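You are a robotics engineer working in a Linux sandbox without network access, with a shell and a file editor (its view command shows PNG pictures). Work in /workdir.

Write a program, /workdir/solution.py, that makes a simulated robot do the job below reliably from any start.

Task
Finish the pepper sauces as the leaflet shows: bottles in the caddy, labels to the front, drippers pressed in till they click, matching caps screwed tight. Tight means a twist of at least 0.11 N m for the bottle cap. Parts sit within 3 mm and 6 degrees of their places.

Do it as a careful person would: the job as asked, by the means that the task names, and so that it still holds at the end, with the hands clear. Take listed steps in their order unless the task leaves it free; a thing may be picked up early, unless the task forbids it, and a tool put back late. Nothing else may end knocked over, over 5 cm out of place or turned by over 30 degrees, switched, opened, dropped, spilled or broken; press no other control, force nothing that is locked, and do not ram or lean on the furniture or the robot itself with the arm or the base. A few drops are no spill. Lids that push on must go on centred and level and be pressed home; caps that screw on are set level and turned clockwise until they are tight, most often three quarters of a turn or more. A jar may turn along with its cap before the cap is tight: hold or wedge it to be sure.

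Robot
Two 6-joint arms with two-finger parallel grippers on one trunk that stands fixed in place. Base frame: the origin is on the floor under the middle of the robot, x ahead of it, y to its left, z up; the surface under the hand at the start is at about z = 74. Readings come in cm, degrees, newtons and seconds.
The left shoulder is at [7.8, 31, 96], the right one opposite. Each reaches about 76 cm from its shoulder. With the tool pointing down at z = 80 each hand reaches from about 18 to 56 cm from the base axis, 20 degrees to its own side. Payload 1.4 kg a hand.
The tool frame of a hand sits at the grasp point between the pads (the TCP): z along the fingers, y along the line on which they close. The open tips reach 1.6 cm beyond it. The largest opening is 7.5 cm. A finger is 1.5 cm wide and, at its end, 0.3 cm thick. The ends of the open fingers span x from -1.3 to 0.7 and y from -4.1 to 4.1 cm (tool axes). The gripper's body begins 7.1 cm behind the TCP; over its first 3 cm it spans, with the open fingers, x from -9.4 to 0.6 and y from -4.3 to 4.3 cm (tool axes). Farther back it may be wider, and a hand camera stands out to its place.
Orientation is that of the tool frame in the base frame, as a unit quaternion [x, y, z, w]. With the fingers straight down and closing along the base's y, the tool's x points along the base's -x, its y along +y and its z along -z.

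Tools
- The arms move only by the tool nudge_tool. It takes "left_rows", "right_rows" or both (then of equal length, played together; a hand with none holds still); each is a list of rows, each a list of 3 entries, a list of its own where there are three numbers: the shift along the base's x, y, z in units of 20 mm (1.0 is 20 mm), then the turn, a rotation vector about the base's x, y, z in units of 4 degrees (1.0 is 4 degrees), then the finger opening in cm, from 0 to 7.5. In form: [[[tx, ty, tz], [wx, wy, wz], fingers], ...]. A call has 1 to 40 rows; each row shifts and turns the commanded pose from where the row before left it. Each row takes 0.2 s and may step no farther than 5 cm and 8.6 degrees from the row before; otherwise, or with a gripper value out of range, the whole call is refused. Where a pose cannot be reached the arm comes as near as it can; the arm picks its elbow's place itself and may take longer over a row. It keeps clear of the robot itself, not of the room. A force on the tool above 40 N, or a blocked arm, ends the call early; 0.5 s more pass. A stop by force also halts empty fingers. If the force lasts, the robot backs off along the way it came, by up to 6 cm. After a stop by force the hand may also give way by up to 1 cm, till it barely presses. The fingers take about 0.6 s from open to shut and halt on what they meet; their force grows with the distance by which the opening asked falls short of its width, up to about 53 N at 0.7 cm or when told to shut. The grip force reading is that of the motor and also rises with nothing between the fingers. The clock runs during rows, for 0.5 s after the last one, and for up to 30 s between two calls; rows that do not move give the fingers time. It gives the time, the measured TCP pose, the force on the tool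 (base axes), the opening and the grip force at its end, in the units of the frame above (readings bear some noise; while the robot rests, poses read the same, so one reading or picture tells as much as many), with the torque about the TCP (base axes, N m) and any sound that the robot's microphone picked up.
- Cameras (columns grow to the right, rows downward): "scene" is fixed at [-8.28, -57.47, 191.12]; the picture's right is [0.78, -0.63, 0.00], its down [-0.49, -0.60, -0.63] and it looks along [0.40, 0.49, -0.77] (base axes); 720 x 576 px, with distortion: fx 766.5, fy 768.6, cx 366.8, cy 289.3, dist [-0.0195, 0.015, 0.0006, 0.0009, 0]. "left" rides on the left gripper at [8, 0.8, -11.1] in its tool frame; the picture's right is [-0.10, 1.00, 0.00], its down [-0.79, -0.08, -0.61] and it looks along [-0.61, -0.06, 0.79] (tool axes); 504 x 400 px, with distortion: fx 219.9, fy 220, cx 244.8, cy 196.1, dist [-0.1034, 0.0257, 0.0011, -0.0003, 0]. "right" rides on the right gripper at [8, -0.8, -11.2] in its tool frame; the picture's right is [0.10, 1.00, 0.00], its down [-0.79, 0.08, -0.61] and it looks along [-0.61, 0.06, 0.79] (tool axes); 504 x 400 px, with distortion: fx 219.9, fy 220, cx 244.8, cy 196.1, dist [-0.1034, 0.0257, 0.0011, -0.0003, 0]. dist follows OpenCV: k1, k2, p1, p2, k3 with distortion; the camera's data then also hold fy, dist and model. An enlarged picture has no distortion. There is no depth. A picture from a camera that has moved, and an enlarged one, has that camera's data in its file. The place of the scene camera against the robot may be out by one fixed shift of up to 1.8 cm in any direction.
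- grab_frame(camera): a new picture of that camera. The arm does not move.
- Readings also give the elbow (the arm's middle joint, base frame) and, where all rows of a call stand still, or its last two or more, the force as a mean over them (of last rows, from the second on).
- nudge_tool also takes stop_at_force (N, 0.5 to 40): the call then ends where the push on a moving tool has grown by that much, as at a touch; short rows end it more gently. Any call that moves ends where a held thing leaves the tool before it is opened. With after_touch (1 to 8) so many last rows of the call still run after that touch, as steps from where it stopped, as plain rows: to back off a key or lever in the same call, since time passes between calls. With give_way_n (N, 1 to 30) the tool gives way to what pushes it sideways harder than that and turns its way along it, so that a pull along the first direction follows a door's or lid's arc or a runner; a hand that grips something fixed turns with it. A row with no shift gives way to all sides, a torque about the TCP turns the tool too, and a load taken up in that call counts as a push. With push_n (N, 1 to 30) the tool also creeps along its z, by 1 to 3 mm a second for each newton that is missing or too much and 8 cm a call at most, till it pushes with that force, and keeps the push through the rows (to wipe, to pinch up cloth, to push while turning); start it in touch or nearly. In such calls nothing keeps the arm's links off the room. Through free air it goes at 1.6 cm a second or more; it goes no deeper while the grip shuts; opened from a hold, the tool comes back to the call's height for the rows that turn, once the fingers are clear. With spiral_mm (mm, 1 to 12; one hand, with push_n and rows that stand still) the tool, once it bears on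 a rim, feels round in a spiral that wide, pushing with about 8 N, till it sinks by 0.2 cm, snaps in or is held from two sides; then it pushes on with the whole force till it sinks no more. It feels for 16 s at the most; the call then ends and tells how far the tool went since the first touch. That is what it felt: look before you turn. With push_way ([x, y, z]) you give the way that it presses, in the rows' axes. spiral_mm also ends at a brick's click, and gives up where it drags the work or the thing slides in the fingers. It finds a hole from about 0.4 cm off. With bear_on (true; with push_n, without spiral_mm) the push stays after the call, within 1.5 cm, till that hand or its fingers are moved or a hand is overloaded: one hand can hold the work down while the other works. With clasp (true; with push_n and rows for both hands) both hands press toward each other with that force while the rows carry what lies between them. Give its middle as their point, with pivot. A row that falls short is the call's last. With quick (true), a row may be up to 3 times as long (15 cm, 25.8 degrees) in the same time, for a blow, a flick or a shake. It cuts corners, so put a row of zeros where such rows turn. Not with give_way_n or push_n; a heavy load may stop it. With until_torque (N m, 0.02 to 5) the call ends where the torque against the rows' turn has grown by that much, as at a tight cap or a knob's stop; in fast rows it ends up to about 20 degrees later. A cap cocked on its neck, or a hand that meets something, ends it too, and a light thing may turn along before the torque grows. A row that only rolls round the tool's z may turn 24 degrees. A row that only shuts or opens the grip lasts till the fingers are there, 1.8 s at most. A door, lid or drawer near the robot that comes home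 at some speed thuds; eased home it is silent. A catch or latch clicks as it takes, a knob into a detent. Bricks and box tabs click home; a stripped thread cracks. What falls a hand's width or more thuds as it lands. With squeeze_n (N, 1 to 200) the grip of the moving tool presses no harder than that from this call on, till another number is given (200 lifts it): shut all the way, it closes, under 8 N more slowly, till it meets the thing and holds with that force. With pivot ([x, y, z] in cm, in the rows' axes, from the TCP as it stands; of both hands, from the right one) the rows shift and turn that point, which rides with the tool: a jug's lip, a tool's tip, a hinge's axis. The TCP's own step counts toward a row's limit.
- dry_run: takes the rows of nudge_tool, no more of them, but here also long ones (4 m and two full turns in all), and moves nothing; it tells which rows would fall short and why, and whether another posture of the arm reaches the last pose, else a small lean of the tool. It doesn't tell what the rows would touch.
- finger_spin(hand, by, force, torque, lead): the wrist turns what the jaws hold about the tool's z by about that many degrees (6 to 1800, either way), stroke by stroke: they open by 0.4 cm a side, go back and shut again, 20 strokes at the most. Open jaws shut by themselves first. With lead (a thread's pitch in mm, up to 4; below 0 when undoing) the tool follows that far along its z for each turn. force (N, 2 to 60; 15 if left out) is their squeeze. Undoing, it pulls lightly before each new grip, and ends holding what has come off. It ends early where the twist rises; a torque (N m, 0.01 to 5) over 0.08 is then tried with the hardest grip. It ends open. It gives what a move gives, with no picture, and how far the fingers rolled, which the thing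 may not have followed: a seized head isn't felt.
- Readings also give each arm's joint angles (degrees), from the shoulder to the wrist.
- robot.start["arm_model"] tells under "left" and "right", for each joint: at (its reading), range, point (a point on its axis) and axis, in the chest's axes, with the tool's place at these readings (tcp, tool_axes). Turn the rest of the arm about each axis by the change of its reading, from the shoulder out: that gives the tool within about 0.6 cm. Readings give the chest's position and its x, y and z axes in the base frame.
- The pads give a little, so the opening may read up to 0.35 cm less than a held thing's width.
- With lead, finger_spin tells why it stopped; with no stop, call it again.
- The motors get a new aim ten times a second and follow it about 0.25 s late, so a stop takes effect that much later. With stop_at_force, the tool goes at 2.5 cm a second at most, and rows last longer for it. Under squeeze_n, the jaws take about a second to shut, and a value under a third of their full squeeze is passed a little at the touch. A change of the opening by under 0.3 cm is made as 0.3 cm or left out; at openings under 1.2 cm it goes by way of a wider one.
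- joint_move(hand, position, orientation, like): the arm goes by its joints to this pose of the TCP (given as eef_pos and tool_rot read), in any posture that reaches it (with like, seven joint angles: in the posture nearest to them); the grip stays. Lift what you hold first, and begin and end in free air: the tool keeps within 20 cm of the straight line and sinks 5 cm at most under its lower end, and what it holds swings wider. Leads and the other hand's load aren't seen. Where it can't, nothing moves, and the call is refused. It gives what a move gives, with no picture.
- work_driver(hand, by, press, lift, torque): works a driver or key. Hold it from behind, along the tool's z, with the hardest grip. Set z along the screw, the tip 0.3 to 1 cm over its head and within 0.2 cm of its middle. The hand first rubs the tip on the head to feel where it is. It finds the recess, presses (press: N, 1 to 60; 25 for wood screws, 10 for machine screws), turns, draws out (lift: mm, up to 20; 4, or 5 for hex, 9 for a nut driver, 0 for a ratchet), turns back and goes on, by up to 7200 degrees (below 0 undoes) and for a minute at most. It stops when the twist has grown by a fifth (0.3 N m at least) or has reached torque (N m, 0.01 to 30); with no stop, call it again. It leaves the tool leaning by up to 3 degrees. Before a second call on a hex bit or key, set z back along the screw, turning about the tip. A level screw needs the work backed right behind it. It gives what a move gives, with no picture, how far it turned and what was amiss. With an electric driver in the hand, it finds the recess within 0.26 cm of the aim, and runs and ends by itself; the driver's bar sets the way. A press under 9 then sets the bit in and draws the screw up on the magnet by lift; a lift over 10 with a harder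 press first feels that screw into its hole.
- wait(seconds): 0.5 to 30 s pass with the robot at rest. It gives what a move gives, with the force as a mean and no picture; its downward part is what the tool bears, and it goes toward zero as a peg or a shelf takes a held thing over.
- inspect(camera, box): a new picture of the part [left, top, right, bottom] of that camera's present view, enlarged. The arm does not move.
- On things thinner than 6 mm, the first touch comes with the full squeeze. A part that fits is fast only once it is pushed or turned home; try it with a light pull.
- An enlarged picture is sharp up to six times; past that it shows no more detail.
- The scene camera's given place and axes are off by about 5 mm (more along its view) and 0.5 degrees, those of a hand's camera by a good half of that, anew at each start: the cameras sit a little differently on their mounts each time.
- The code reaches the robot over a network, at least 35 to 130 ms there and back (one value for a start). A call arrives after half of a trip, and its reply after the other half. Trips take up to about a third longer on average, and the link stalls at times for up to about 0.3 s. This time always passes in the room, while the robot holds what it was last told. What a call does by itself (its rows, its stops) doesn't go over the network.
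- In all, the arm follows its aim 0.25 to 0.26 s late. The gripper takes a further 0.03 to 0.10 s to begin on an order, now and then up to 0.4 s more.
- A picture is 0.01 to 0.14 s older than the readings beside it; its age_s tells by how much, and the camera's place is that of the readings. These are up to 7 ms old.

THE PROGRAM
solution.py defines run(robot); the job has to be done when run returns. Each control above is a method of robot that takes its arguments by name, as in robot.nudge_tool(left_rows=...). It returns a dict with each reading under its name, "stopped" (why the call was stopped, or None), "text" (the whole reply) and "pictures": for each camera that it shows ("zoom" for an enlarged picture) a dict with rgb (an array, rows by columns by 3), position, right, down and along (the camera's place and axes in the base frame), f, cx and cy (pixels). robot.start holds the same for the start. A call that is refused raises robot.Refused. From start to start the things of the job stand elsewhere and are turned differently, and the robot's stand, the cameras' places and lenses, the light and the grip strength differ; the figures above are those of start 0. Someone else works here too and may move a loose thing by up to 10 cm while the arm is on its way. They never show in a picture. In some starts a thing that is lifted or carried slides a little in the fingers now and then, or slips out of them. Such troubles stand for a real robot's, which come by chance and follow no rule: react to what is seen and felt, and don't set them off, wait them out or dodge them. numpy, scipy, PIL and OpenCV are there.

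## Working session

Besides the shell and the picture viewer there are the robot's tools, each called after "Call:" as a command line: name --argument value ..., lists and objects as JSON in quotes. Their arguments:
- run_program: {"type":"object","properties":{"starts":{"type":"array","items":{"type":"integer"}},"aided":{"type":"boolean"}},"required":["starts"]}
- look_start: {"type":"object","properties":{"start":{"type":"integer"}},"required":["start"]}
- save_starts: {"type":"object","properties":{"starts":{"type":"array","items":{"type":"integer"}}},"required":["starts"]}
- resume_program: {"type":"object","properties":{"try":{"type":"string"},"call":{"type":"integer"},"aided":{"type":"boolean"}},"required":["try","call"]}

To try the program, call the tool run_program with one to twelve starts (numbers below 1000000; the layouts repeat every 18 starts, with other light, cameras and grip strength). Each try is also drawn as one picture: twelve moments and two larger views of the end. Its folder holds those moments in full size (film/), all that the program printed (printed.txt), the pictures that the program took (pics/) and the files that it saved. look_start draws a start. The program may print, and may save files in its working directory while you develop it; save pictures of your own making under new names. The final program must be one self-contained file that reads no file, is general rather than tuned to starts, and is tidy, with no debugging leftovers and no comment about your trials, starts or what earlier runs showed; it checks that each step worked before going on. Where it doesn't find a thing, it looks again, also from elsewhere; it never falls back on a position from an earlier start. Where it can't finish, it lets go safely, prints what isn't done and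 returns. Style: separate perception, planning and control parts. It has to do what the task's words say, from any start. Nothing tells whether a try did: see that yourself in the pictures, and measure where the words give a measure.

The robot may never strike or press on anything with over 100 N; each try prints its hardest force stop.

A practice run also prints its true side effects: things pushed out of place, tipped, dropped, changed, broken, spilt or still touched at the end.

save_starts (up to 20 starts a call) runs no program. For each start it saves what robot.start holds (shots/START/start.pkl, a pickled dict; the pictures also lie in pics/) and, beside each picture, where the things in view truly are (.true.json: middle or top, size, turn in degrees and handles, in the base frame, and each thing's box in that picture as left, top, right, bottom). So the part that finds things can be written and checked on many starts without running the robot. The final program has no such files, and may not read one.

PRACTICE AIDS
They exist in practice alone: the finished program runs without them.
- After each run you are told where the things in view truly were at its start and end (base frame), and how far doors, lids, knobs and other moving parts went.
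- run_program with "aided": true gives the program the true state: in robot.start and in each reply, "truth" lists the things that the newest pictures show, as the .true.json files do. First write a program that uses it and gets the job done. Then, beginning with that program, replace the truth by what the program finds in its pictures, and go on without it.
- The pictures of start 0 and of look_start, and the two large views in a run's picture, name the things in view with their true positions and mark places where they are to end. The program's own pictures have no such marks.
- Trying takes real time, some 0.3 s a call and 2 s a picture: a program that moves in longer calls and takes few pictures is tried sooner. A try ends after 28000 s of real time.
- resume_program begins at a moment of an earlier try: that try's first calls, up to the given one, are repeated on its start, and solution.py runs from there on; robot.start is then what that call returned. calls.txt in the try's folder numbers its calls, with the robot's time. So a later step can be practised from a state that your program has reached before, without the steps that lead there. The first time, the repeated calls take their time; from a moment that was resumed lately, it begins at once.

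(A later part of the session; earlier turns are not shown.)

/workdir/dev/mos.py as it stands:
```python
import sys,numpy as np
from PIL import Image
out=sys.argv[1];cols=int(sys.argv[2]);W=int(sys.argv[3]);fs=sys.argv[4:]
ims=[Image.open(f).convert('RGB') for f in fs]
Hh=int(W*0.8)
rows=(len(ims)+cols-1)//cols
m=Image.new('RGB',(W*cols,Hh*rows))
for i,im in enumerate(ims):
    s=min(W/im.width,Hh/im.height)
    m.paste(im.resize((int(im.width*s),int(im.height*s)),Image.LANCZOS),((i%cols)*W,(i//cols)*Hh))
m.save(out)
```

View /tmp/m.png

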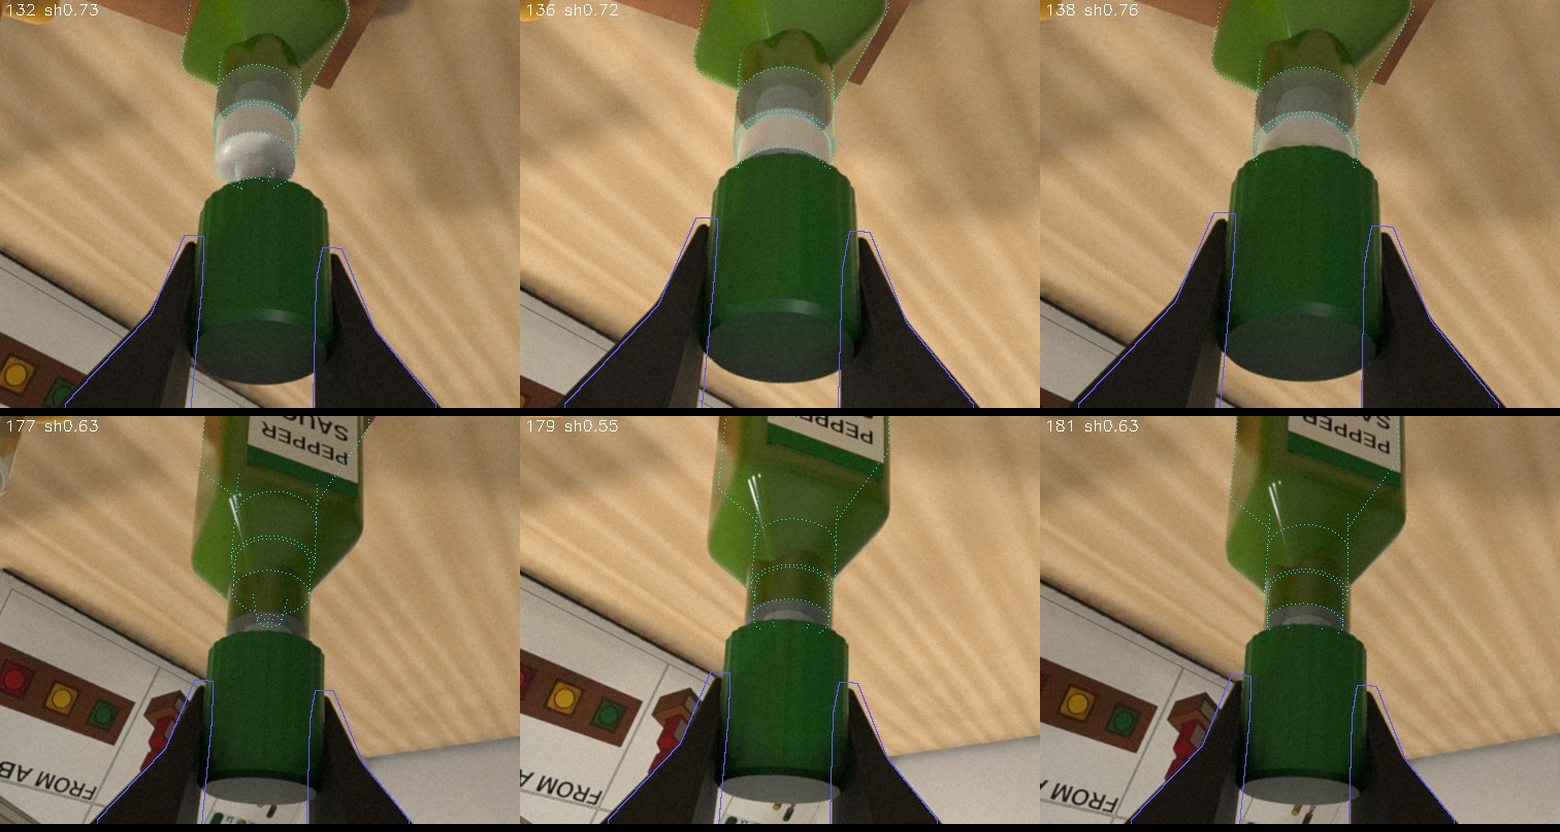

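```bash
cd /workdir; awk -F'[][ ]' '$2>=386 && $2<=418' runs/027_start110/log.txt | cut -c1-180; cd runs/027_start110; python3 /workdir/dev/mos.py /tmp/m.png 3 520 v0147.jpg v0154.jpg v0156.jpg v0157.jpg v0159.jpg v0161.jpg
```

```text
[388 687]     lower [37.28  4.87 90.7 ] force [-2.2 -2.2 -0.5]
[389 689]     lower [37.22  4.81 90.29] force [-0.9 -1.1  0.8]
[390 691]     lower [37.22  4.81 90.26] force [-2.4 -2.2  3. ]
[391 692]   v146 close green cap held True sh 0.98 n 158 moved [ 0.01  0.01 -0.01] turn [ 0.1  0.1 -0.1] tilt 1.6 local [0.88 0.01 2.23]
[391 692]   v147 close green bottle  True sh 0.65 n 148 moved [ 0.   -0.09 -0.03] turn [ 0.2 -0.2 -0.2] tilt 1.3 local [7.53 0.07 0.99]
[391 692]     see_neck [ 0.22 -0.22  1.1 ]
[391 692] PRINT Starting over: the green cap did not go over the neck
[391 692] RECOVER the green cap did not go over the neck ['attempt:1907', 'set_cap:1828']
[394 697] set_cap green
[394 697] align right green bottle   
[395 699]     travel r [37.1  4.6 92.7] h49 t23 miss [0.31 0.28 0.37]
[396 700]   v148 examine r caddy r3.0 sc 0.98 sh 0.89 n 216 at [41.05 -1.48 74.03] moved [-0.03  0.05  0.  ] yaw 123.8 tilt 0.9 err [-1.1 -2.9  0.1 -0.2 -0.9  0.5]
[396 700]     read_faces [0.   9.44]
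[398 703]   v149 close green cap held True sh 0.96 n 130 moved [ 0.01  0.01 -0.01] turn [-0.  -0.1 -0. ] tilt 0.4 local [0.87 0.01 2.25]
[398 703]   v150 close green bottle  True sh 0.73 n 193 moved [-0.08  0.06  0.02] turn [-0.2  0.8 -0.6] tilt 0.8 local [7.59 0.03 1.02]
[398 703]     see_neck [ 0.08 -0.29  2.94]
[401 707]   v151 close green cap held True sh 0.98 n 142 moved [-0.01 -0.01  0.  ] turn [-0.   0.  -0.1] tilt 1.0 local [0.87 0.01 2.24]
[401 707]   v152 close green bottle  True sh 0.77 n 187 moved [ 0.02 -0.15 -0.01] turn [-0.   0.4 -0.2] tilt 1.3 local [7.45 0.1  1.  ]
[401 707]     see_neck [ 0.33 -0.24  2.24]
[404 711]   v153 close green cap held True sh 0.96 n 149 moved [-0.01 -0.01  0.01] turn [-0.   0.  -0.1] tilt 1.6 local [0.88 0.01 2.23]
[404 711]   v154 close green bottle  True sh 0.69 n 162 moved [-0.05 -0.06  0.  ] turn [-0.2  0.3 -0. ] tilt 1.6 local [7.43 0.17 1.01]
[404 711]     see_neck [ 0.17 -0.17  1.34]
[406 714]     lower [37.27  4.68 90.1 ] force [-1.6 -0.6  1.6]
[407 716]     lower [37.28  4.67 90.06] force [-3.  -2.7  3. ]
[408 718]     lower [37.27  4.64 90.02] force [-3.9 -2.9  4.6]
[409 719]   v155 close green cap held True sh 0.98 n 163 moved [-0. -0. -0.] turn [-0.2  0.1 -0.1] tilt 2.2 local [0.88 0.01 2.23]
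[409 719]   v156 close green bottle  True sh 0.63 n 128 moved [-0.07 -0.03 -0.01] turn [-0.1  0.2 -0.1] tilt 1.8 local [7.45 0.24 1.  ]
[409 719]     see_neck [ 0.07 -0.13  0.86]
[409 719] PRINT Starting over: the green cap did not go over the neck
[409 719] RECOVER the green cap did not go over the neck ['attempt:1907', 'set_cap:1828']
[413 727] set_cap green
[413 727] align right green bottle   
[414 729]     travel r [37.1  4.6 92.7] h50 t22 miss [0.35 0.37 0.92]
[415 730]   v157 examine r caddy r3.0 sc 0.98 sh 0.92 n 237 at [41.06 -1.41 74.09] moved [-0.05  0.1   0.06] yaw 124.0 tilt 1.0 err [-1.2 -2.9  0.1 -0.2 -0.9  0.4]
[415 730]     read_faces [0.   9.98]
```

View /tmp/m.png

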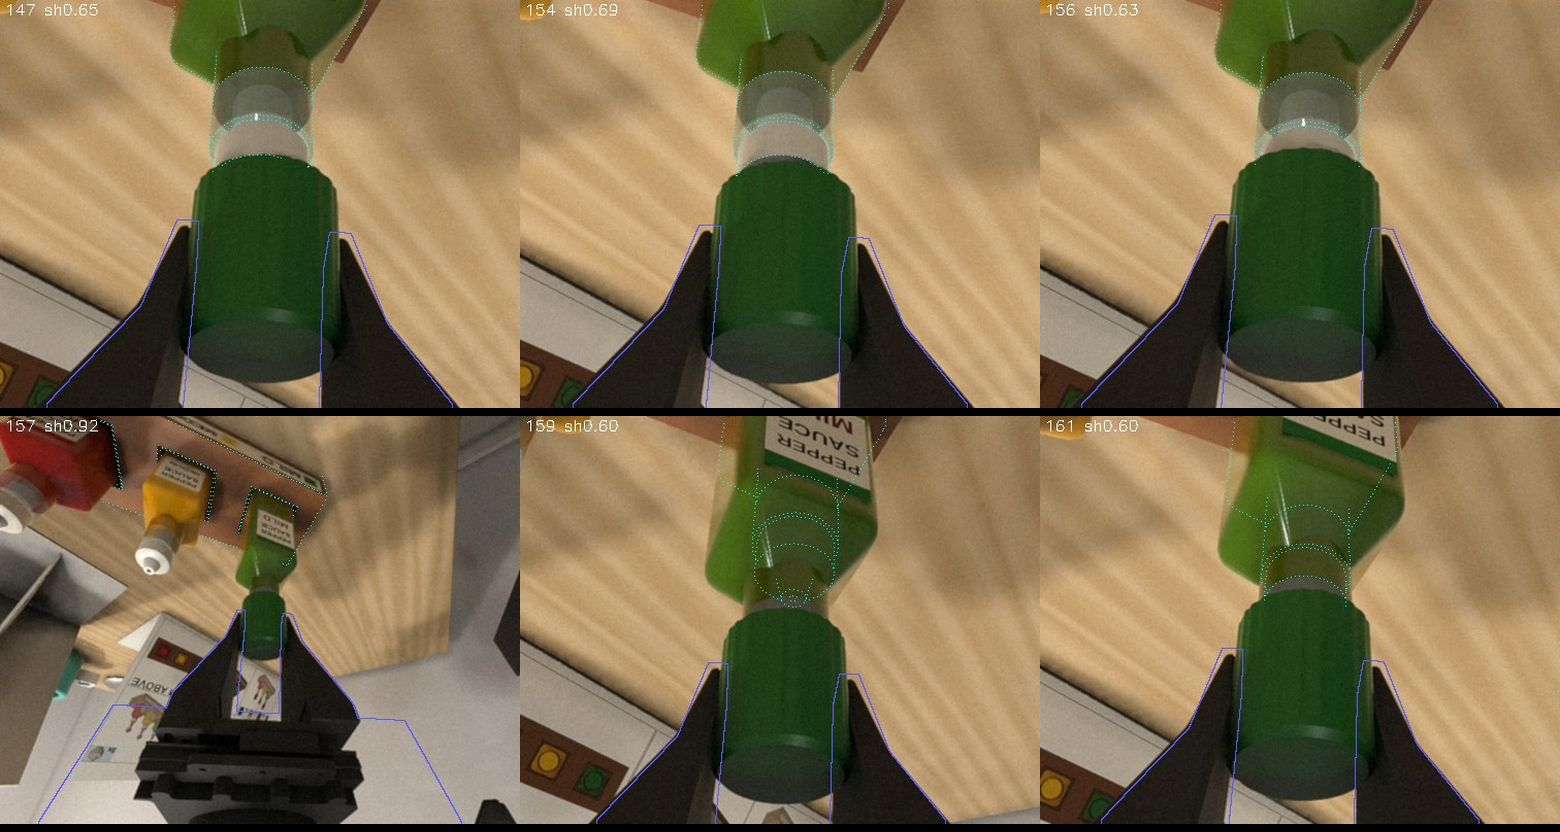

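```bash
cd /workdir; f(){ awk -F'[][ ]' -v a=$2 -v b=$3 '$2>=a && $2<=b' runs/027_start$1/log.txt | grep -v read_faces | cut -c1-185; echo; }; f 108 92 107; f 109 160 182; f 116 214 228
```

```text
[96 177]   v39 examine l caddy r0.6 sc 1.00 sh 0.97 n 578 at [41.41  1.69 74.23] moved [ 0.13 -0.    0.07] yaw 110.8 tilt 1.0 err [-2.  -1.3 -0.8 -0.1  0.1  0.3]
[97 178]   v40 close red bottle held True sh 0.95 n 169 moved [-0.03  0.06  0.08] turn [ 0.2  0.2 -0.7] tilt 1.0 local [2.02 0.03 6.4 ]
[105 191]     settle missed [ 0.16 -0.08  0.1 ] [ 1.16 -0.33 -0.47]
[106 195]     reply stopped in row 10 (left hand): the force on the tool changed by as muc [] force [-2.5  2.4 -2. ] width 3.98
[107 196]   v41 close red bottle held True sh 0.94 n 136 moved [-0.19  0.31  0.1 ] turn [ 1.7  1.1 -0.6] tilt 1.4 local [ 2.2  -0.02  6.26]
[107 196] PRINT Starting over: the red bottle did not go into its pocket
[107 196] RECOVER the red bottle did not go into its pocket ['attempt:1907', 'set_bottle:1763']

[161 301]   v62 examine l caddy r0.6 sc 0.00 sh 0.87 n 359 at [43.23 -6.11 74.28] moved [-0.01  0.09  0.08] yaw 90.6 tilt 1.2 err [ 0.3 -1.8  0.1 -0.   0.4  0.3]
[162 302]   v63 examine l caddy r3.0 sc 0.00 sh 0.86 n 359 at [43.22 -6.11 74.28] moved [-0.02  0.1   0.09] yaw 90.6 tilt 1.2 err [ 0.3 -1.8  0.1 -0.   0.4  0.3]
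[163 305]   v64 examine l caddy r11.0 sc 0.64 sh 0.57 n 211 at [43.33 -7.36 74.18] moved [ 0.1  -1.15 -0.01] yaw 85.6 tilt 2.4 err [ 0.3 -1.8  0.1 -0.   0.4  0.3]
[164 308]   v65 examine l caddy r0.6 sc 0.89 sh 0.73 n 309 at [43.31 -8.14 74.3 ] moved [-0.02 -0.79  0.12] yaw 90.3 tilt 2.6 err [ 0.3 -1.8  0.1 -0.   0.4  0.3]
[165 309]   v66 close red bottle held True sh 0.99 n 84 moved [-0.01  0.09  0.05] turn [-0.2  0.1 -0.1] tilt 0.4 local [ 4.09 -0.1   5.48]
[174 328]     settle missed [ 0.11 -0.17  0.61] [-0.14 -0.65 -0.22]
[176 335]   v67 close red bottle held True sh 0.95 n 90 moved [ 0.05 -0.11  0.01] turn [ 0.4 -0.3  0. ] tilt 1.3 local [ 4.07 -0.06  5.5 ]
[176 335] PRINT Starting over: the red bottle did not go into its pocket
[176 335] RECOVER the red bottle did not go into its pocket ['attempt:1907', 'set_bottle:1763']
[179 342] set_bottle red
[179 342] PRINT Starting over: the left arm has no clear way
[179 342] RECOVER the left arm has no clear way ['attempt:1907', 'set_bottle:1752', 'move:1447', 'travel:1442']
[181 345] set_bottle red
[181 345] PRINT Starting over: the left arm has no clear way
[181 345] RECOVER the left arm has no clear way ['attempt:1907', 'set_bottle:1752', 'move:1447', 'travel:1442']

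[214 336]   v90 examine l caddy r0.6 sc 0.99 sh 0.93 n 419 at [41.98 -6.85 74.29] moved [-0.01 -0.03  0.05] yaw 110.7 tilt 0.4 err [ 1.   2.2  1.9  0.4  0.6 -0. ]
[215 337]   v91 close green bottle held True sh 0.93 n 192 moved [-0.04  0.03  0.05] turn [ 0.3 -0.1 -0.5] tilt 0.6 local [ 2.12 -0.02  6.5 ]
[220 346]   v92 examine l caddy r0.6 sc 1.00 sh 0.97 n 426 at [41.93 -6.79 74.03] moved [-0.04  0.02 -0.11] yaw 110.8 tilt 0.1 err [ 1.1  2.4  1.9  0.4  0.6 -0.1]
[221 347]   v93 close green bottle held True sh 0.94 n 193 moved [-0. -0.  0.] turn [ 0.   0.  -0.3] tilt 0.6 local [ 2.12 -0.02  6.5 ]
[227 359]     reply stopped in row 11 (left hand): the force on the tool changed by as muc [] force [-0.6  0.8  0.9] width 4.0
[228 360]   v94 close green bottle held True sh 0.93 n 178 moved [-0.11 -0.01 -0.05] turn [-0.1  0.6  0. ] tilt 0.2 local [ 2.2  -0.01  6.49]
[228 360] PRINT Starting over: the green bottle did not go into its pocket
[228 360] RECOVER the green bottle did not go into its pocket ['attempt:1907', 'set_bottle:1763']
```

```bash
cd /workdir; f(){ awk -F'[][ ]' -v a=$2 -v b=$3 '$2>=a && $2<=b' runs/027_start$1/log.txt | grep -v read_faces | cut -c1-165; echo; }; f 109 146 160; grep -n "^ *\(105\|106\|107\)\b" runs/027_start108/calls.txt; python3 dev/mos.py /tmp/m.png 3 520 runs/027_start108/v0039.jpg runs/027_start108/v0041.jpg runs/027_start109/v0062.jpg runs/027_start109/v0065.jpg runs/027_start116/v0092.jpg runs/027_start116/v0094.jpg
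```

```text
[152 286]   v60 examine l caddy r0.6 sc 0.87 sh 0.98 n 362 at [43.26 -6.25 74.29] moved [0.16 0.19 0.03] yaw 90.6 tilt 1.3 err [ 0.2 -1.9  0.2 -0.   0.4  0.4]
[153 287]   v61 close red bottle held True sh 0.95 n 131 moved [-0.   -0.01  0.01] turn [-0.1  0.  -0.4] tilt 1.2 local [ 4.04 -0.07  5.57]

105:105 168.5 s nudge_tool
106:106 171.8 s nudge_tool
107:107 171.9 s inspect
```

View /tmp/m.png

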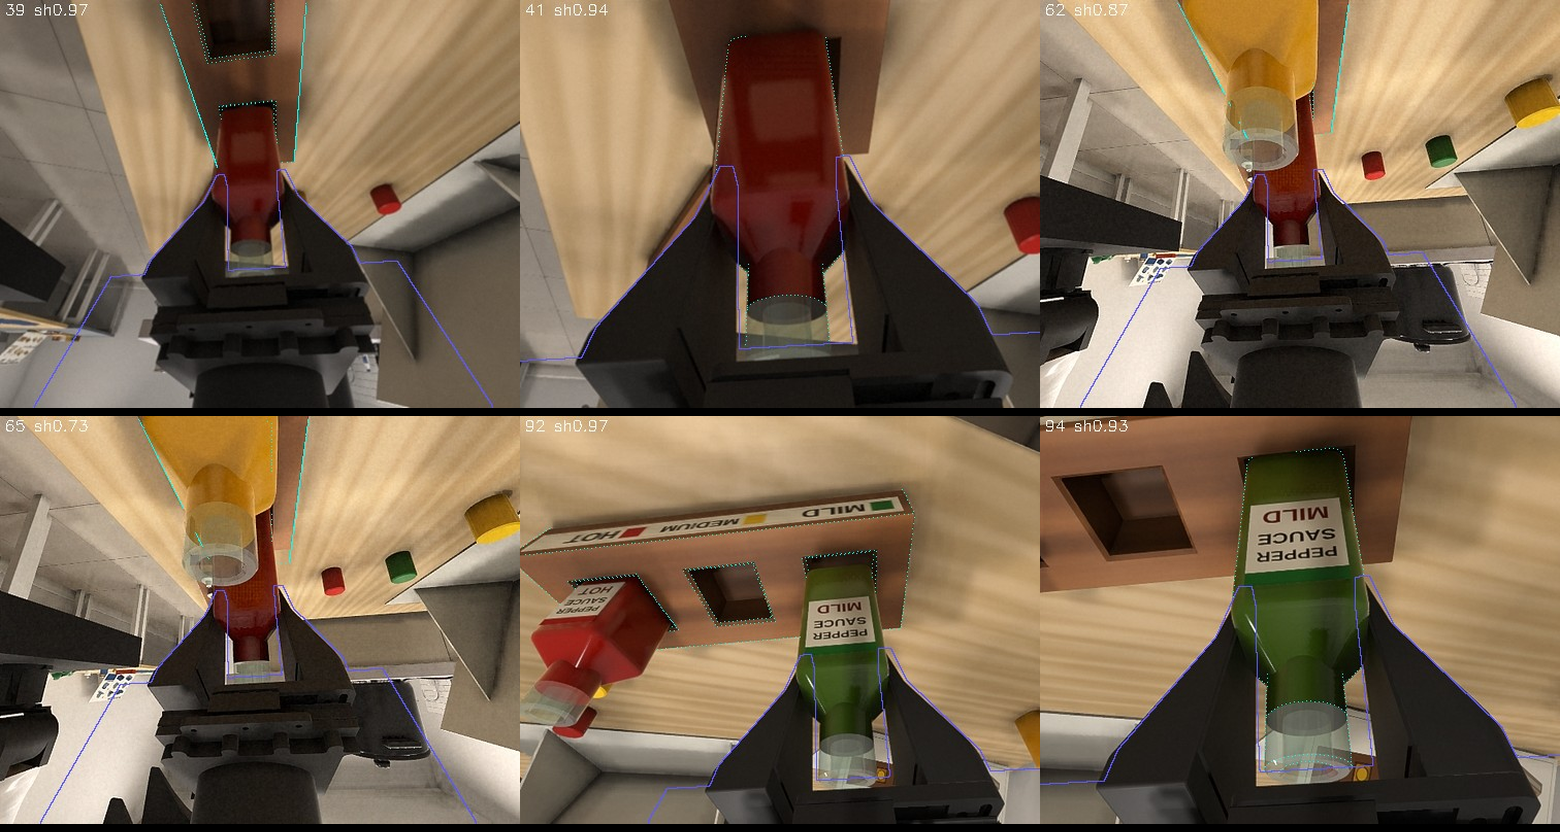

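```bash
cd /workdir; f(){ awk -F'[][ ]' -v a=$2 -v b=$3 '$2>=a && $2<=b' runs/027_start$1/log.txt | cut -c1-165; echo; }; f 115 146 161; f 116 98 112; python3 dev/mos.py /tmp/m.png 4 400 $(ls runs/027_start115/v*.jpg | head -10 | tail -4) $(ls runs/027_start116/v*.jpg | head -10 | tail -4)
```

```text
[146 267]     grip (5.4,) -> 5.38 at [36.  -6.6 82. ] h-29 t27
[148 271]   v60 examine l caddy r0.6 sc 0.98 sh 0.96 n 441 at [39.17  0.11 74.05] moved [-0.02 -0.07 -0.01] yaw 60.0 tilt 0.7 err [-0.2 -2.2 -1.1 -0.1  0.   0.4]
[148 271]     read_faces [ 0.  -8.9]
[149 272]   v61 close green bottle  True sh 0.82 n 182 moved [ 0.07 -0.01 -0.12] turn [0.1 0.3 0.4] tilt 0.3 local [-7.48 -0.07  0.88]
[149 272] set_bottle yellow
[149 272] read_front yellow bottle
[149 272] visit yellow bottle  
[150 276]     travel l [50.8 23.7 92.4] h27 t30 miss [-0.27 -0.01 -0.44]
[151 278]   v62 examine l yellow bottle r3.0 sc 0.99 sh 0.84 n 146 at [57.43 27.88 73.04] moved [-0.05  0.82 -0.5 ] yaw 75.4 tilt 1.6 err [-0.1 -2.  -1.  -0.1  0.   
[151 278]     read_faces [ 0.  0. -3. -1.]
[151 278] visit yellow bottle  
[152 280]     travel l [51.3 31.9 92.2] h-32 t30 miss [-0.08 -0.16 -0.19]
[153 281]   v63 examine l yellow bottle r3.0 sc 0.95 sh 0.87 n 154 at [57.39 26.64 73.38] moved [-0.29 -1.28  0.07] yaw 74.8 tilt 1.5 err [ 0.2 -2.4 -1.2 -0.2 -0.   
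[153 281]     read_faces [ 0.  0. -4. -1.]
[153 281] visit yellow bottle  
[154 283]     travel l [53.7 26.8 94. ] h-4 t15 miss [-0.13  0.55 -0.36]
[155 284]   v64 examine l yellow bottle r3.0 sc 0.95 sh 0.90 n 186 at [57.28 27.13 73.86] moved [-0.31  0.54  0.25] yaw 75.1 tilt 0.5 err [-0.2 -2.7 -0.9 -0.2  0.1  
[155 284]     read_faces [ 0.  0. -5. -1.]
[155 284] visit yellow bottle  
[156 286]     travel l [49.8 27.4 92.8] h-3 t30 miss [ 0.31 -0.23  0.46]
[157 288]   v65 examine l yellow bottle r3.0 sc 0.97 sh 0.80 n 148 at [57.73 27.33 73.72] moved [ 0.42  0.36 -0.18] yaw 76.1 tilt 0.6 err [-0.5 -2.7 -0.8 -0.1  0.1  
[157 288]     read_faces [ 0.  0. -6. -1.]
[157 288] visit yellow bottle  
[158 291]     travel l [53.7 21.  92.7] h57 t30 miss [-0.12  0.27 -0.39]
[159 293]   v66 examine l yellow bottle r3.0 sc 1.00 sh 0.83 n 151 at [57.1  27.58 74.33] moved [-0.67  0.34  0.51] yaw 72.6 tilt 0.6 err [-0.6 -2.9 -0.9 -0.2  0.1  
[159 293]     read_faces [ 0.  0. -6. -2.]
[159 293] visit yellow bottle  
[160 297]     travel l [53.8 29.6 94.6] h-33 t15 miss [-0.08 -0.33 -0.18]
[161 298]   v67 examine l yellow bottle r3.0 sc 0.93 sh 0.95 n 178 at [57.38 26.7  73.98] moved [ 0.3  -0.8  -0.25] yaw 74.2 tilt 0.2 err [-0.8 -2.8 -0.7 -0.1  0.   
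[161 298]     read_faces [ 0.  0. -7. -2.]
[161 298] PRINT Starting over: the front of the yellow bottle cannot be made out
[161 298] RECOVER the front of the yellow bottle cannot be made out ['attempt:1907', 'set_bottle:1746', 'fetch:1675', 'read_front:1563']

[98 163]   v42 examine r caddy r0.6 sc 0.99 sh 0.94 n 323 at [42.34 -6.2  74.  ] moved [-0.06 -0.04  0.1 ] yaw 109.3 tilt 0.9 err [-1.4  2.3 -2.1  0.8  0.2 -0. ]
[98 163]     read_faces [0.   4.93]
[99 164]   v43 close red bottle  True sh 0.94 n 237 moved [ 0.02  0.05 -0.09] turn [ 0.2 -0.   0.2] tilt 0.2 local [-7.46 -0.03  0.91]
[99 164] set_bottle yellow
[99 164] read_front yellow bottle
[99 164] visit yellow bottle  
[100 168]     travel r [ 27. -30. 102.] h0 t6 miss [ 0.06  0.08 -0.24]
[101 170]     travel l [53.5 34.5 94.6] h38 t15 miss [-0.18 -0.02 -0.14]
[102 172]   v44 examine l yellow bottle r3.0 sc 0.99 sh 0.92 n 168 at [56.74 37.44 73.69] moved [ 0.18  0.55 -0.52] yaw 83.9 tilt 0.3 err [1.  2.  1.2 0.3 0.5 0.3]
[102 172]     read_faces [ 0.  0. -3. -1.]
[102 172] visit yellow bottle  
[103 174]     travel l [49.8 40.1 92.7] h-22 t30 miss [-0.02 -0.    0.59]
[104 176]   v45 examine l yellow bottle r3.0 sc 0.94 sh 0.87 n 158 at [56.69 36.8  74.51] moved [-0.05 -0.52  0.73] yaw 82.3 tilt 0.5 err [1.  1.9 1.  0.3 0.4 0.4]
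[104 176]     read_faces [ 0.  0. -4. -1.]
[104 176] visit yellow bottle  
[105 178]     travel l [52.9 36.3 94.7] h8 t15 miss [-0.19  0.1  -0.37]
[106 178]   v46 examine l yellow bottle r3.0 sc 0.91 sh 0.88 n 172 at [56.7  36.86 73.81] moved [-0.03 -0.01 -0.54] yaw 84.7 tilt 0.7 err [1.  2.  0.7 0.3 0.5 0.3]
[106 178]     read_faces [ 0.  0. -5. -1.]
[106 178] visit yellow bottle  
[107 180]     travel l [53.1 38.2 94.3] h-22 t15 miss [ 0.01 -0.12 -0.25]
[108 181]   v47 examine l yellow bottle r3.0 sc 0.94 sh 0.93 n 183 at [56.51 36.84 73.97] moved [-0.21  0.1   0.11] yaw 83.5 tilt 0.2 err [0.8 2.  0.7 0.3 0.5 0.3]
[108 181]     read_faces [ 0.  0. -6. -1.]
[108 181] visit yellow bottle  
[109 183]     travel l [49.1 35.8 92.9] h8 t30 miss [0.13 0.09 0.54]
[110 184]   v48 examine l yellow bottle r3.0 sc 0.97 sh 0.86 n 158 at [56.99 36.67 74.32] moved [ 0.44 -0.13  0.34] yaw 84.0 tilt 0.9 err [0.7 1.9 0.7 0.3 0.5 0.3]
[110 184]     read_faces [ 0.  0. -7. -1.]
[110 184] visit yellow bottle  
[111 186]     travel l [54.1 29.8 93.1] h68 t30 miss [-0.02  0.03 -0.2 ]
[112 187]   v49 examine l yellow bottle r3.0 sc 0.99 sh 0.93 n 165 at [56.56 37.17 73.97] moved [-0.4   0.4  -0.26] yaw 82.4 tilt 0.6 err [0.7 2.  1.3 0.3 0.5 0.2]
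[112 187]     read_faces [ 0.  0. -7. -2.]
[112 187] PRINT Starting over: the front of the yellow bottle cannot be made out
[112 187] RECOVER the front of the yellow bottle cannot be made out ['attempt:1907', 'set_bottle:1746', 'fetch:1675', 'read_front:1563']
```

View /tmp/m.png

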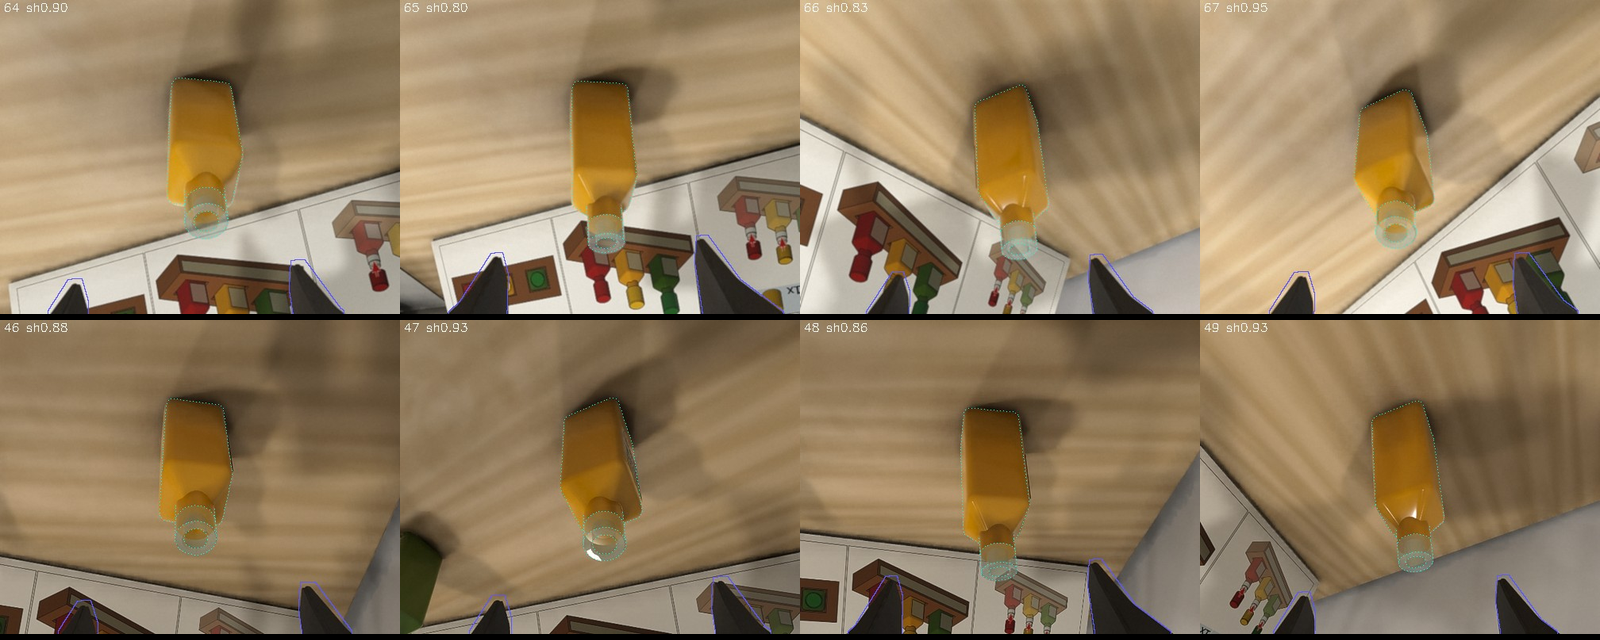

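```bash
cd /workdir; f(){ awk -F'[][ ]' -v a=$2 -v b=$3 '$2>=a && $2<=b' runs/027_start$1/log.txt | grep -v read_faces| cut -c1-175; echo; }; grep -n "green bottle" runs/027_start114/log.txt | cut -c1-170 | head -8; f 115 326 341; f 116 368 404; grep -h -A12 "put_caddy_back" runs/027_start119/log.txt | grep -v read_faces | cut -c1-175 | head -14
```

```text
11:[10 14]   v3 examine l green bottle r5.0 sc 0.99 sh 1.00 n 41 at [49.53 18.02 73.6 ] moved [ 2.37 -2.66 -0.4 ] yaw 48.5 tilt 0.3 err [ 1.4 -1.3  0.2 -0.  -0.   0.3]
12:[11 15]   v4 examine l green bottle r0.6 sc 1.00 sh 0.96 n 67 at [49.31 18.11 73.91] moved [-0.22  0.09  0.3 ] yaw 48.3 tilt 0.1 err [ 1.4 -1.3  0.2 -0.  -0.   0.3]
34:[32 42] visit green bottle
36:[34 46]   v19 examine l green bottle r3.0 sc 0.91 sh 0.90 n 155 at [50.74 19.02 73.8 ] moved [ 1.42  0.91 -0.12] yaw 47.5 tilt 1.0 err [ 1.6 -1.4  0.7  0.  -0.   0.4]
134:[121 214] read_front green bottle
135:[121 214] PRINT Starting over: the green bottle cannot be grasped
136:[121 214] RECOVER the green bottle cannot be grasped ['attempt:1907', 'set_bottle:1746', 'fetch:1678']
138:[123 216] read_front green bottle
[326 568]   v144 examine l yellow bottle r11.0 sc 0.93 sh 0.91 n 89 at [58.19 26.91 73.28] moved [ 1.03 -0.63 -0.95] yaw 75.6 tilt 0.6 err [-1.1 -2.9  0.1 -0.1  0.1  0.9]
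[327 570]   v145 examine l yellow bottle r0.6 sc 0.94 sh 0.78 n 196 at [57.81 26.9  73.79] moved [-0.38 -0.01  0.51] yaw 74.5 tilt 0.6 err [-1.1 -2.9  0.1 -0.1  0.1  0.9]
[327 570] PRINT Starting over: the front of the yellow bottle cannot be made out
[327 570] RECOVER the front of the yellow bottle cannot be made out ['attempt:1907', 'set_bottle:1746', 'fetch:1675', 'read_front:1563']
[329 572] put_caddy_back
[329 572]     shove from [39.18  0.18 74.03] 60 goal [49.13 -4.71 74.03] 23 left [34.6  2.8 77.3] h-30 t41 by [  1.22 -10.73   0.  ] -38
[330 575]     travel l [32.5  4.1 83.1] h-30 t41 miss [ 0.32 -0.14  0.37]
[331 577]   v146 examine l caddy r3.0 sc 0.96 sh 0.90 n 247 at [39.4  -0.08 74.37] moved [ 0.22 -0.26  0.34] yaw 59.4 tilt 0.9 err [-0.8 -2.9  0.2 -0.1  0.1  1. ]
[333 581]     reply stopped in row 7 (left hand): the force on the tool passed its limit a [] force [ 1.  -0.2 -0.1] width 6.98
[333 581] PRINT Starting over: the left arm was stopped: stopped in row 7 (left hand): the force on the tool passed its limit at 40 N (the readings are from after the stop); t
[333 581] RECOVER the left arm was stopped: stopped in row 7 (left hand): the force on the tool passed its limit at 40 N (the readings are from after the stop); the commanded 
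[336 583] put_caddy_back
[336 583]     shove from [39.95  1.02 73.13] 50 goal [49.13 -4.71 74.03] 23 left [35.9  4.4 76.4] h-40 t41 by [  2.17 -10.68   0.  ] -28
[337 584]     travel l [34.   6.  82.2] h-40 t41 miss [ 0.24 -0.07  0.02]
[338 586]   v147 examine l caddy r3.0 sc 0.96 sh 0.91 n 233 at [40.49 -0.57 74.11] moved [ 0.54 -1.59  0.98] yaw 55.0 tilt 0.6 err [-0.8 -2.5  0.2 -0.1  0.2  0.8]
[340 589]     reply stopped in row 8 (left hand): the force on the tool passed its limit a [] force [ 2.5 -0.8 -1. ] width 6.98
[340 589] PRINT Starting over: the left arm was stopped: stopped in row 8 (left hand): the force on the tool passed its limit at 40 N (the readings are from after the stop); t
[340 589] RECOVER the left arm was stopped: stopped in row 8 (left hand): the force on the tool passed its limit at 40 N (the readings are from after the stop); the commanded 

[368 561]     travel l [46.9 35.7 90.5] h8 t45 miss [ 0.06 -0.14 -0.04]
[369 562]   v146 examine l yellow bottle r3.0 sc 0.99 sh 0.90 n 161 at [57.26 36.97 74.64] moved [-0.13 -0.17  0.68] yaw 83.0 tilt 0.4 err [0.7 2.  1.9 0.6 0.6 0.2]
[369 562] PRINT Starting over: the front of the yellow bottle cannot be made out
[369 562] RECOVER the front of the yellow bottle cannot be made out ['attempt:1907', 'set_bottle:1746', 'fetch:1675', 'read_front:1563']
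[371 563] put_caddy_back
[371 564]     shove from [41.92 -6.78 74.08] 111 goal [51.48  1.3  74.  ] 79 left [37.  -8.7 77.4] h21 t41 by [  2.68 -11.61   0.  ] -24
[372 569]     travel l [34.7 -9.5 83.2] h21 t41 miss [ 0.06  0.07 -0.32]
[373 570]   v147 examine l caddy r3.0 sc 0.84 sh 0.92 n 266 at [41.89 -6.78 74.14] moved [-0.03 -0.    0.06] yaw 110.9 tilt 1.1 err [ 0.8  2.2  1.9  0.7  0.6 -0.1]
[376 575]     reply stopped in row 9 (left hand): the force on the tool passed its limit a [] force [0.4 1.7 0.8] width 6.99
[376 575] PRINT Starting over: the left arm was stopped: stopped in row 9 (left hand): the force on the tool passed its limit at 40 N (the readings are from after the stop); t
[376 575] RECOVER the left arm was stopped: stopped in row 9 (left hand): the force on the tool passed its limit at 40 N (the readings are from after the stop); the commanded 
[379 578] put_caddy_back
[379 578]     shove from [42.43 -4.83 73.69] 98 goal [51.48  1.3  74.  ] 79 left [37.2 -5.5 77. ] h8 t41 by [  3.58 -10.38   0.  ] -11
[380 579]     travel l [34.8 -5.9 82.8] h8 t41 miss [-0.    0.09 -0.04]
[381 580]   v148 examine l caddy r3.0 sc 0.77 sh 0.94 n 243 at [43.59 -6.22 74.26] moved [ 1.16 -1.39  0.57] yaw 103.0 tilt 0.7 err [ 0.8  2.6  2.   0.7  0.6 -0.1]
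[384 586]     reply stopped in row 13 (left hand): the force on the tool passed its limit  [] force [-0.1  0.4  0.5] width 6.99
[384 586] PRINT Starting over: the left arm was stopped: stopped in row 13 (left hand): the force on the tool passed its limit at 40 N (the readings are from after the stop); 
[384 586] RECOVER the left arm was stopped: stopped in row 13 (left hand): the force on the tool passed its limit at 40 N (the readings are from after the stop); the commanded
[387 589] put_caddy_back
[387 589]     shove from [46.33 -3.28 73.58] 91 goal [51.48  1.3  74.  ] 79 left [41.  -3.4 76.9] h1 t41 by [ 2.85 -6.39  0.  ] 0
[388 590]     travel l [38.6 -3.4 82.7] h1 t41 miss [ 0.17 -0.03  0.06]
[389 591]   v149 examine l caddy r3.0 sc 0.77 sh 0.93 n 232 at [46.9  -5.08 74.21] moved [ 0.57 -1.8   0.62] yaw 90.3 tilt 0.4 err [ 0.8  2.8  2.1  0.5  0.8 -0.3]
[394 601]   v150 examine l caddy r3.0 sc 0.79 sh 0.92 n 248 at [51.49 -4.62 74.16] moved [ 0.61 -1.23  0.59] yaw 85.6 tilt 0.2 err [ 0.9  3.   2.1  0.5  1.  -0.4]
[394 601]     shove from [51.41 -4.44 74.08] 86 goal [51.48  1.3  74.  ] 79 right [ 50.4 -17.5  77.4] h86 t41 by [6. 0. 0.] 0
[395 605]     travel l [ 27.  30. 102.] h0 t6 miss [-0.05  0.13 -0.31]
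[396 607]     travel r [ 50.2 -19.9  83.2] h86 t41 miss [0.11 0.24 0.1 ]
[397 609]   v151 examine r caddy r3.0 sc 0.99 sh 0.93 n 194 at [51.88 -4.17 74.05] moved [ 0.47  0.27 -0.03] yaw 84.6 tilt 0.2 err [-1.4  2.2 -2.1  0.8  0.2 -0. ]
[401 616]   v152 examine r caddy r3.0 sc 0.39 sh 0.65 n 108 at [53.61  4.31 74.2 ] moved [-0.08  5.18  1.18] yaw 83.2 tilt 1.1 err [-1.3  2.1 -2.2  0.7  0.2 -0.1]
[402 616]   v153 examine r caddy r11.0 sc 0.38 sh 0.63 n 54 at [53.86  6.62 73.9 ] moved [0.18 7.48 0.88] yaw 83.7 tilt 1.1 err [-1.3  2.1 -2.2  0.7  0.2 -0.1]
[402 616] PRINT Starting over: the caddy is not where it was
[402 616] RECOVER the caddy is not where it was ['attempt:1907', 'put_caddy_back:1737', 'look:1531']
[404 618] find_again caddy

[899 1566] put_caddy_back
[899 1566]     shove from [40.53 -7.52 73.86] 57 goal [51.11 -7.54 74.03] 55 left [36.1 -4.6 77.1] h-33 t41 by [ 4.91 -9.84  0.  ] 6
[900 1569]     travel r [ 27. -30. 102.] h0 t6 miss [-0.08 -0.   -0.36]
[901 1572]     travel l [34.1 -3.3 83. ] h-33 t41 miss [-0.82 -0.02 -0.33]
[902 1573]   v227 examine l caddy r3.0 sc 0.75 sh 0.95 n 231 at [40.44 -8.33 74.  ] moved [-0.09 -0.81  0.14] yaw 56.7 tilt 0.8 err [ 1.7 -1.5  2.3  0.4  0.2  0.1]
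[906 1583]   v228 examine l caddy r3.0 sc 0.28 sh 0.54 n 79 at [ 56.72 -13.09  72.32] moved [ 7.09 -3.26 -0.68] yaw 39.7 tilt 1.8 err [ 1.6 -1.2  2.4  0.4  0.2  0.2]
[907 1584]   v229 examine l caddy r11.0 sc 0.29 sh 0.68 n 77 at [ 47.63 -24.11  72.65] moved [ -2.   -14.28  -0.35] yaw 80.6 tilt 0.5 err [ 1.6 -1.2  2.4  0.4  0.2  0.2]
[907 1584] PRINT Starting over: the caddy is not where it was
[907 1584] RECOVER the caddy is not where it was ['attempt:1907', 'put_caddy_back:1737', 'look:1531']
[909 1586] find_again caddy
[911 1587]   v230 examine l caddy r8.0 sc 0.38 sh 0.88 n 113 at [ 50.77 -12.63  73.38] moved [ 1.37 -3.76 -0.62] yaw 61.0 tilt 1.9 err [ 1.6 -1.2  2.4  0.4  0.2  0.2]
[912 1591]     travel l [ 27.  30. 102.] h0 t6 miss [-0.35  0.15 -0.78]
[914 1592]   v231 examine l caddy r8.0 sc 0.78 sh 0.96 n 210 at [50.19 -9.95 72.89] moved [ 1.56  0.18 -1.11] yaw 59.8 tilt 1.2 err [ 1.6 -1.2  2.4  0.4  0.2  0.2]
[915 1594]   v232 examine l caddy r0.6 sc 0.78 sh 0.97 n 313 at [50.17 -9.91 72.91] moved [-0.01  0.04  0.02] yaw 59.9 tilt 0.9 err [ 1.6 -1.2  2.4  0.4  0.2  0.2]
```

```bash
cd /workdir; python3 dev/mos.py /tmp/m.png 3 520 runs/027_start119/v0227.jpg runs/027_start119/v0228.jpg runs/027_start116/v0152.jpg runs/027_start115/v0146.jpg runs/027_start115/v0147.jpg runs/027_start116/v0148.jpg; grep -h -A14 "put_caddy_back" runs/027_start108/log.txt runs/027_start113/log.txt  | grep "shove\|examine" | cut -c1-165 | head -14
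```

```text
[981 1805]     shove from [41.15  1.99 74.04] 112 goal [53.47  5.25 74.05] 36 left [36.2  0.  77.3] h22 t41 by [ -2.74 -15.13   0.  ] -56
[984 1813]   v233 examine l caddy r3.0 sc 0.82 sh 0.97 n 231 at [41.54  1.81 74.41] moved [ 0.4  -0.18  0.37] yaw 110.3 tilt 0.1 err [-1.7 -0.4 -0.7 -0.1  0.1  0.1]
[988 1824]   v234 examine l caddy r3.0 sc 0.73 sh 0.65 n 146 at [55.01  2.21 73.54] moved [-0.9  -2.45  0.73] yaw 41.0 tilt 1.6 err [-1.9 -0.4 -0.6 -0.1  0.1 -0.1]
[989 1826]   v235 examine l caddy r0.6 sc 0.76 sh 0.97 n 269 at [54.74  2.14 73.68] moved [-0.27 -0.07  0.15] yaw 45.1 tilt 0.7 err [-1.9 -0.4 -0.6 -0.1  0.1 -0.1]
[712 1425]     shove from [45.2  -2.83 73.8 ] 97 goal [54.86 -4.84 74.01] 61 left [39.9 -3.5 77.1] h7 t41 by [-2.67 -9.48  0.  ] -35
[714 1431]   v224 examine l caddy r3.0 sc 0.71 sh 0.98 n 242 at [44.95 -3.68 74.2 ] moved [-0.25 -0.85  0.41] yaw 97.5 tilt 0.8 err [-1.8  2.6  1.6  0.3  1.  -0.6]
[718 1440]   v225 examine l caddy r3.0 sc -0.09 sh 0.70 n 130 at [56.72 -8.01 73.89] moved [ 2.23 -3.8   0.89] yaw 57.6 tilt 1.9 err [-1.8  2.7  1.8  0.3  1.  -0.7]
[719 1440]   v226 examine l caddy r11.0 sc 0.24 sh 0.55 n 66 at [59.27 -7.84 73.07] moved [ 4.78 -3.63  0.07] yaw 39.6 tilt 1.1 err [-1.8  2.7  1.8  0.3  1.  -0.7]
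[723 1444]   v227 examine l caddy r8.0 sc 0.64 sh 0.94 n 118 at [54.95 -5.17 74.47] moved [ 0.61 -1.04  0.47] yaw 57.5 tilt 1.6 err [-1.8  2.7  1.8  0.3  1.  -0.7]
[724 1445]   v228 examine l caddy r0.6 sc 0.55 sh 0.96 n 202 at [54.86 -5.2  74.5 ] moved [-0.09 -0.03  0.03] yaw 59.0 tilt 1.4 err [-1.8  2.7  1.8  0.3  1.  -0.7]
```

View /tmp/m.png

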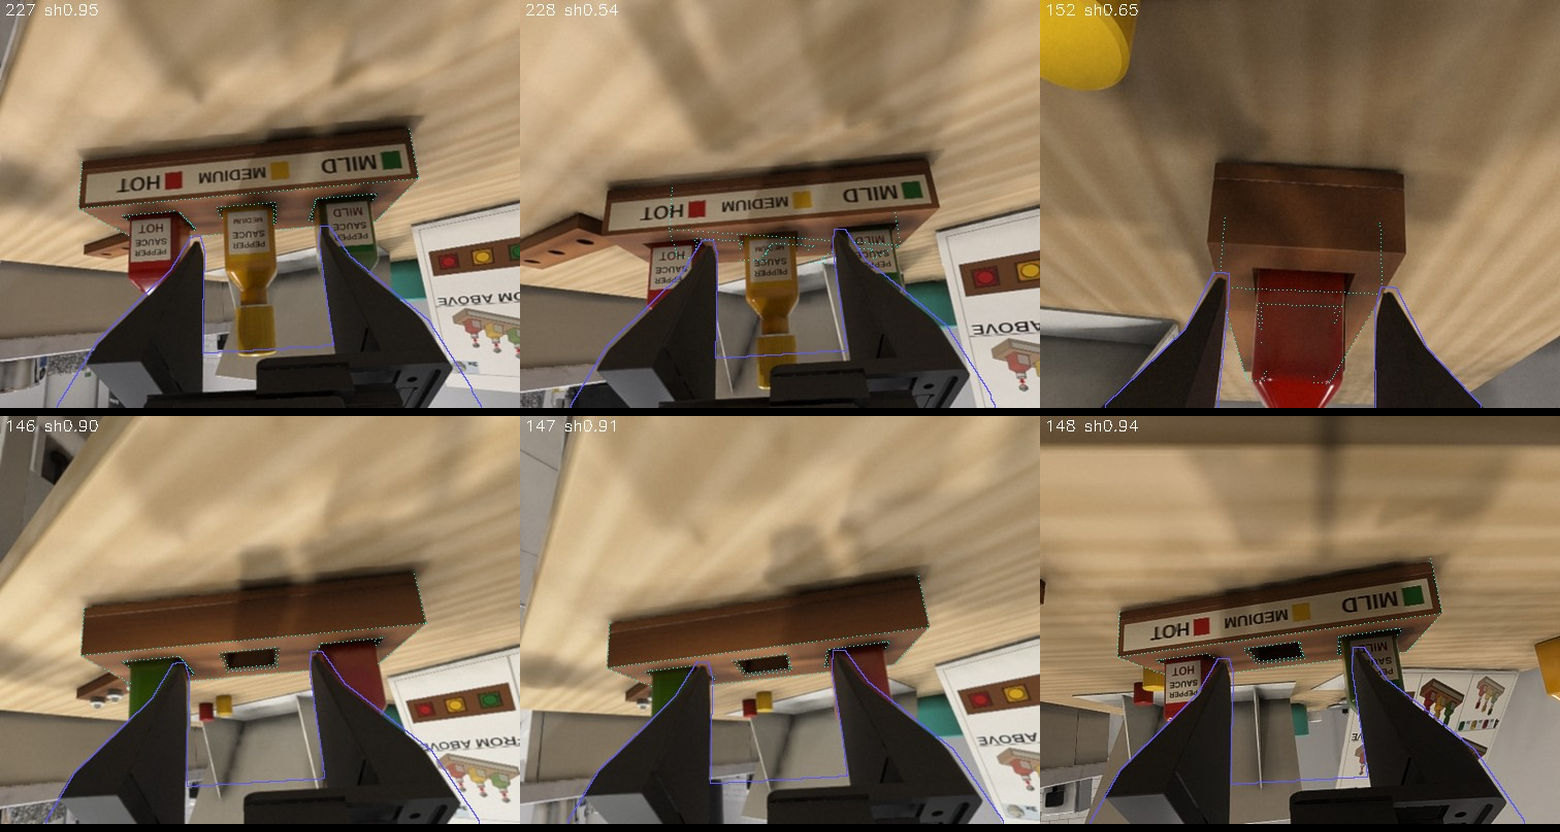

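```bash
cd /workdir/dev; cat res.py; echo ------; cat e17.py | head -60; sed -n '284,290p' ../runs/027_start118/calls.txt; sed -n '330,334p' ../runs/027_start115/calls.txt; head -3 ../runs/027_start115/calls.txt
```

```text
_Arm=Arm
class Arm(_Arm):
    def __init__(self,robot,side):
        if 'arm_model' not in robot.start or side not in robot.start.get('pictures',{}):
            now=dict(robot.start)
            s0=_pk.load(open('/workdir/shots/16/start.pkl','rb'))
            robot.start=s0; _Arm.__init__(self,robot,side); self.take(robot.wait(seconds=.5)); self.lead=np.zeros(6)
        else: _Arm.__init__(self,robot,side)
        self.take(robot.wait(seconds=.5)); self.lead=np.zeros(6)
------
DEBUG=[0]
def run(robot):
    arms=[Arm(robot,'left'),Arm(robot,'right')]; S=Scene(); sp=Space(S,arms)
    TR={}
    out=[]
    def move(A,T):
        p=sp.way(A,T)
        if p is None: print('no way'); return
        A.follow(p)
    for A,sg in zip(arms,(1,-1)): move(A,hand_pose([28,34*sg,101],0,6))
    for A,sg in zip(arms,(1,-1)):
        for i,(p,h,t) in enumerate((((28,34,101),0,6),((30,14,102),0,18),((30,32,102),0,28))):
            move(A,hand_pose(np.array(p)*[1,sg,1],h*sg,t))
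            if not A.calibrated: A.calibrate()
            for tt in truths(robot,A.side): TR[tuple(tt.get('centre',[0]))]=tt
            v=A.view(); S.note_table(v); keep(v,f'{A.side}{i}',wood=A.wood); show(v,[],f'{A.side}{i}')
            for th in S.things[:8]:
                best=None
                for seed in seeds(v,th):
                    z=A.view(apply(seed,th.shape.corners)+0,5 if th.period!=180 else 9)
                    f=S.examine(z,th,seed,5,np.arange(0,th.period or 1,15))
                    if not f.count: continue
                    w=S.stands_free(z,th,f.frame)
                    keep(z,f'c{len(out)}',wood=A.wood)
                    out.append(dict(name=th.name,view=A.side+str(i),score=f.score,share=f.share,count=f.count,wood=w,T=f.frame,seed=seed,spread=f.spread))
                    if f.score>.55 and f.share>.7 and w>.5 and (best is None or f.score+f.share>best[0].score+best[0].share): best=f,z
                if best:
                    T=A.learn(best[0],TABLE); th.put(upright(place_of(T),yaw_of(T)))
                    if th.period and th is not S.rest: S.read_faces(best[1],th)
        print(A.side,A.calibrated,A.error)
    _pk.dump(dict(out=out,truth=list(TR.values()),faces=DEBUG[1:],wood=S.wood),open('survey.pkl','wb'))
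    print([t.name for t in S.things[:8] if not t.known])
284 424.8 s nudge_tool
285 426.3 s nudge_tool
286 426.4 s inspect
287 430.7 s nudge_tool
288 435.9 s nudge_tool
289 442.9 s nudge_tool
290 453.1 s nudge_tool
330 574.8 s nudge_tool
331 574.9 s inspect
332 577.8 s nudge_tool
333 579.7 s nudge_tool
334 581.2 s nudge_tool
1 4.0 s nudge_tool
2 6.4 s nudge_tool
3 6.5 s inspect
```

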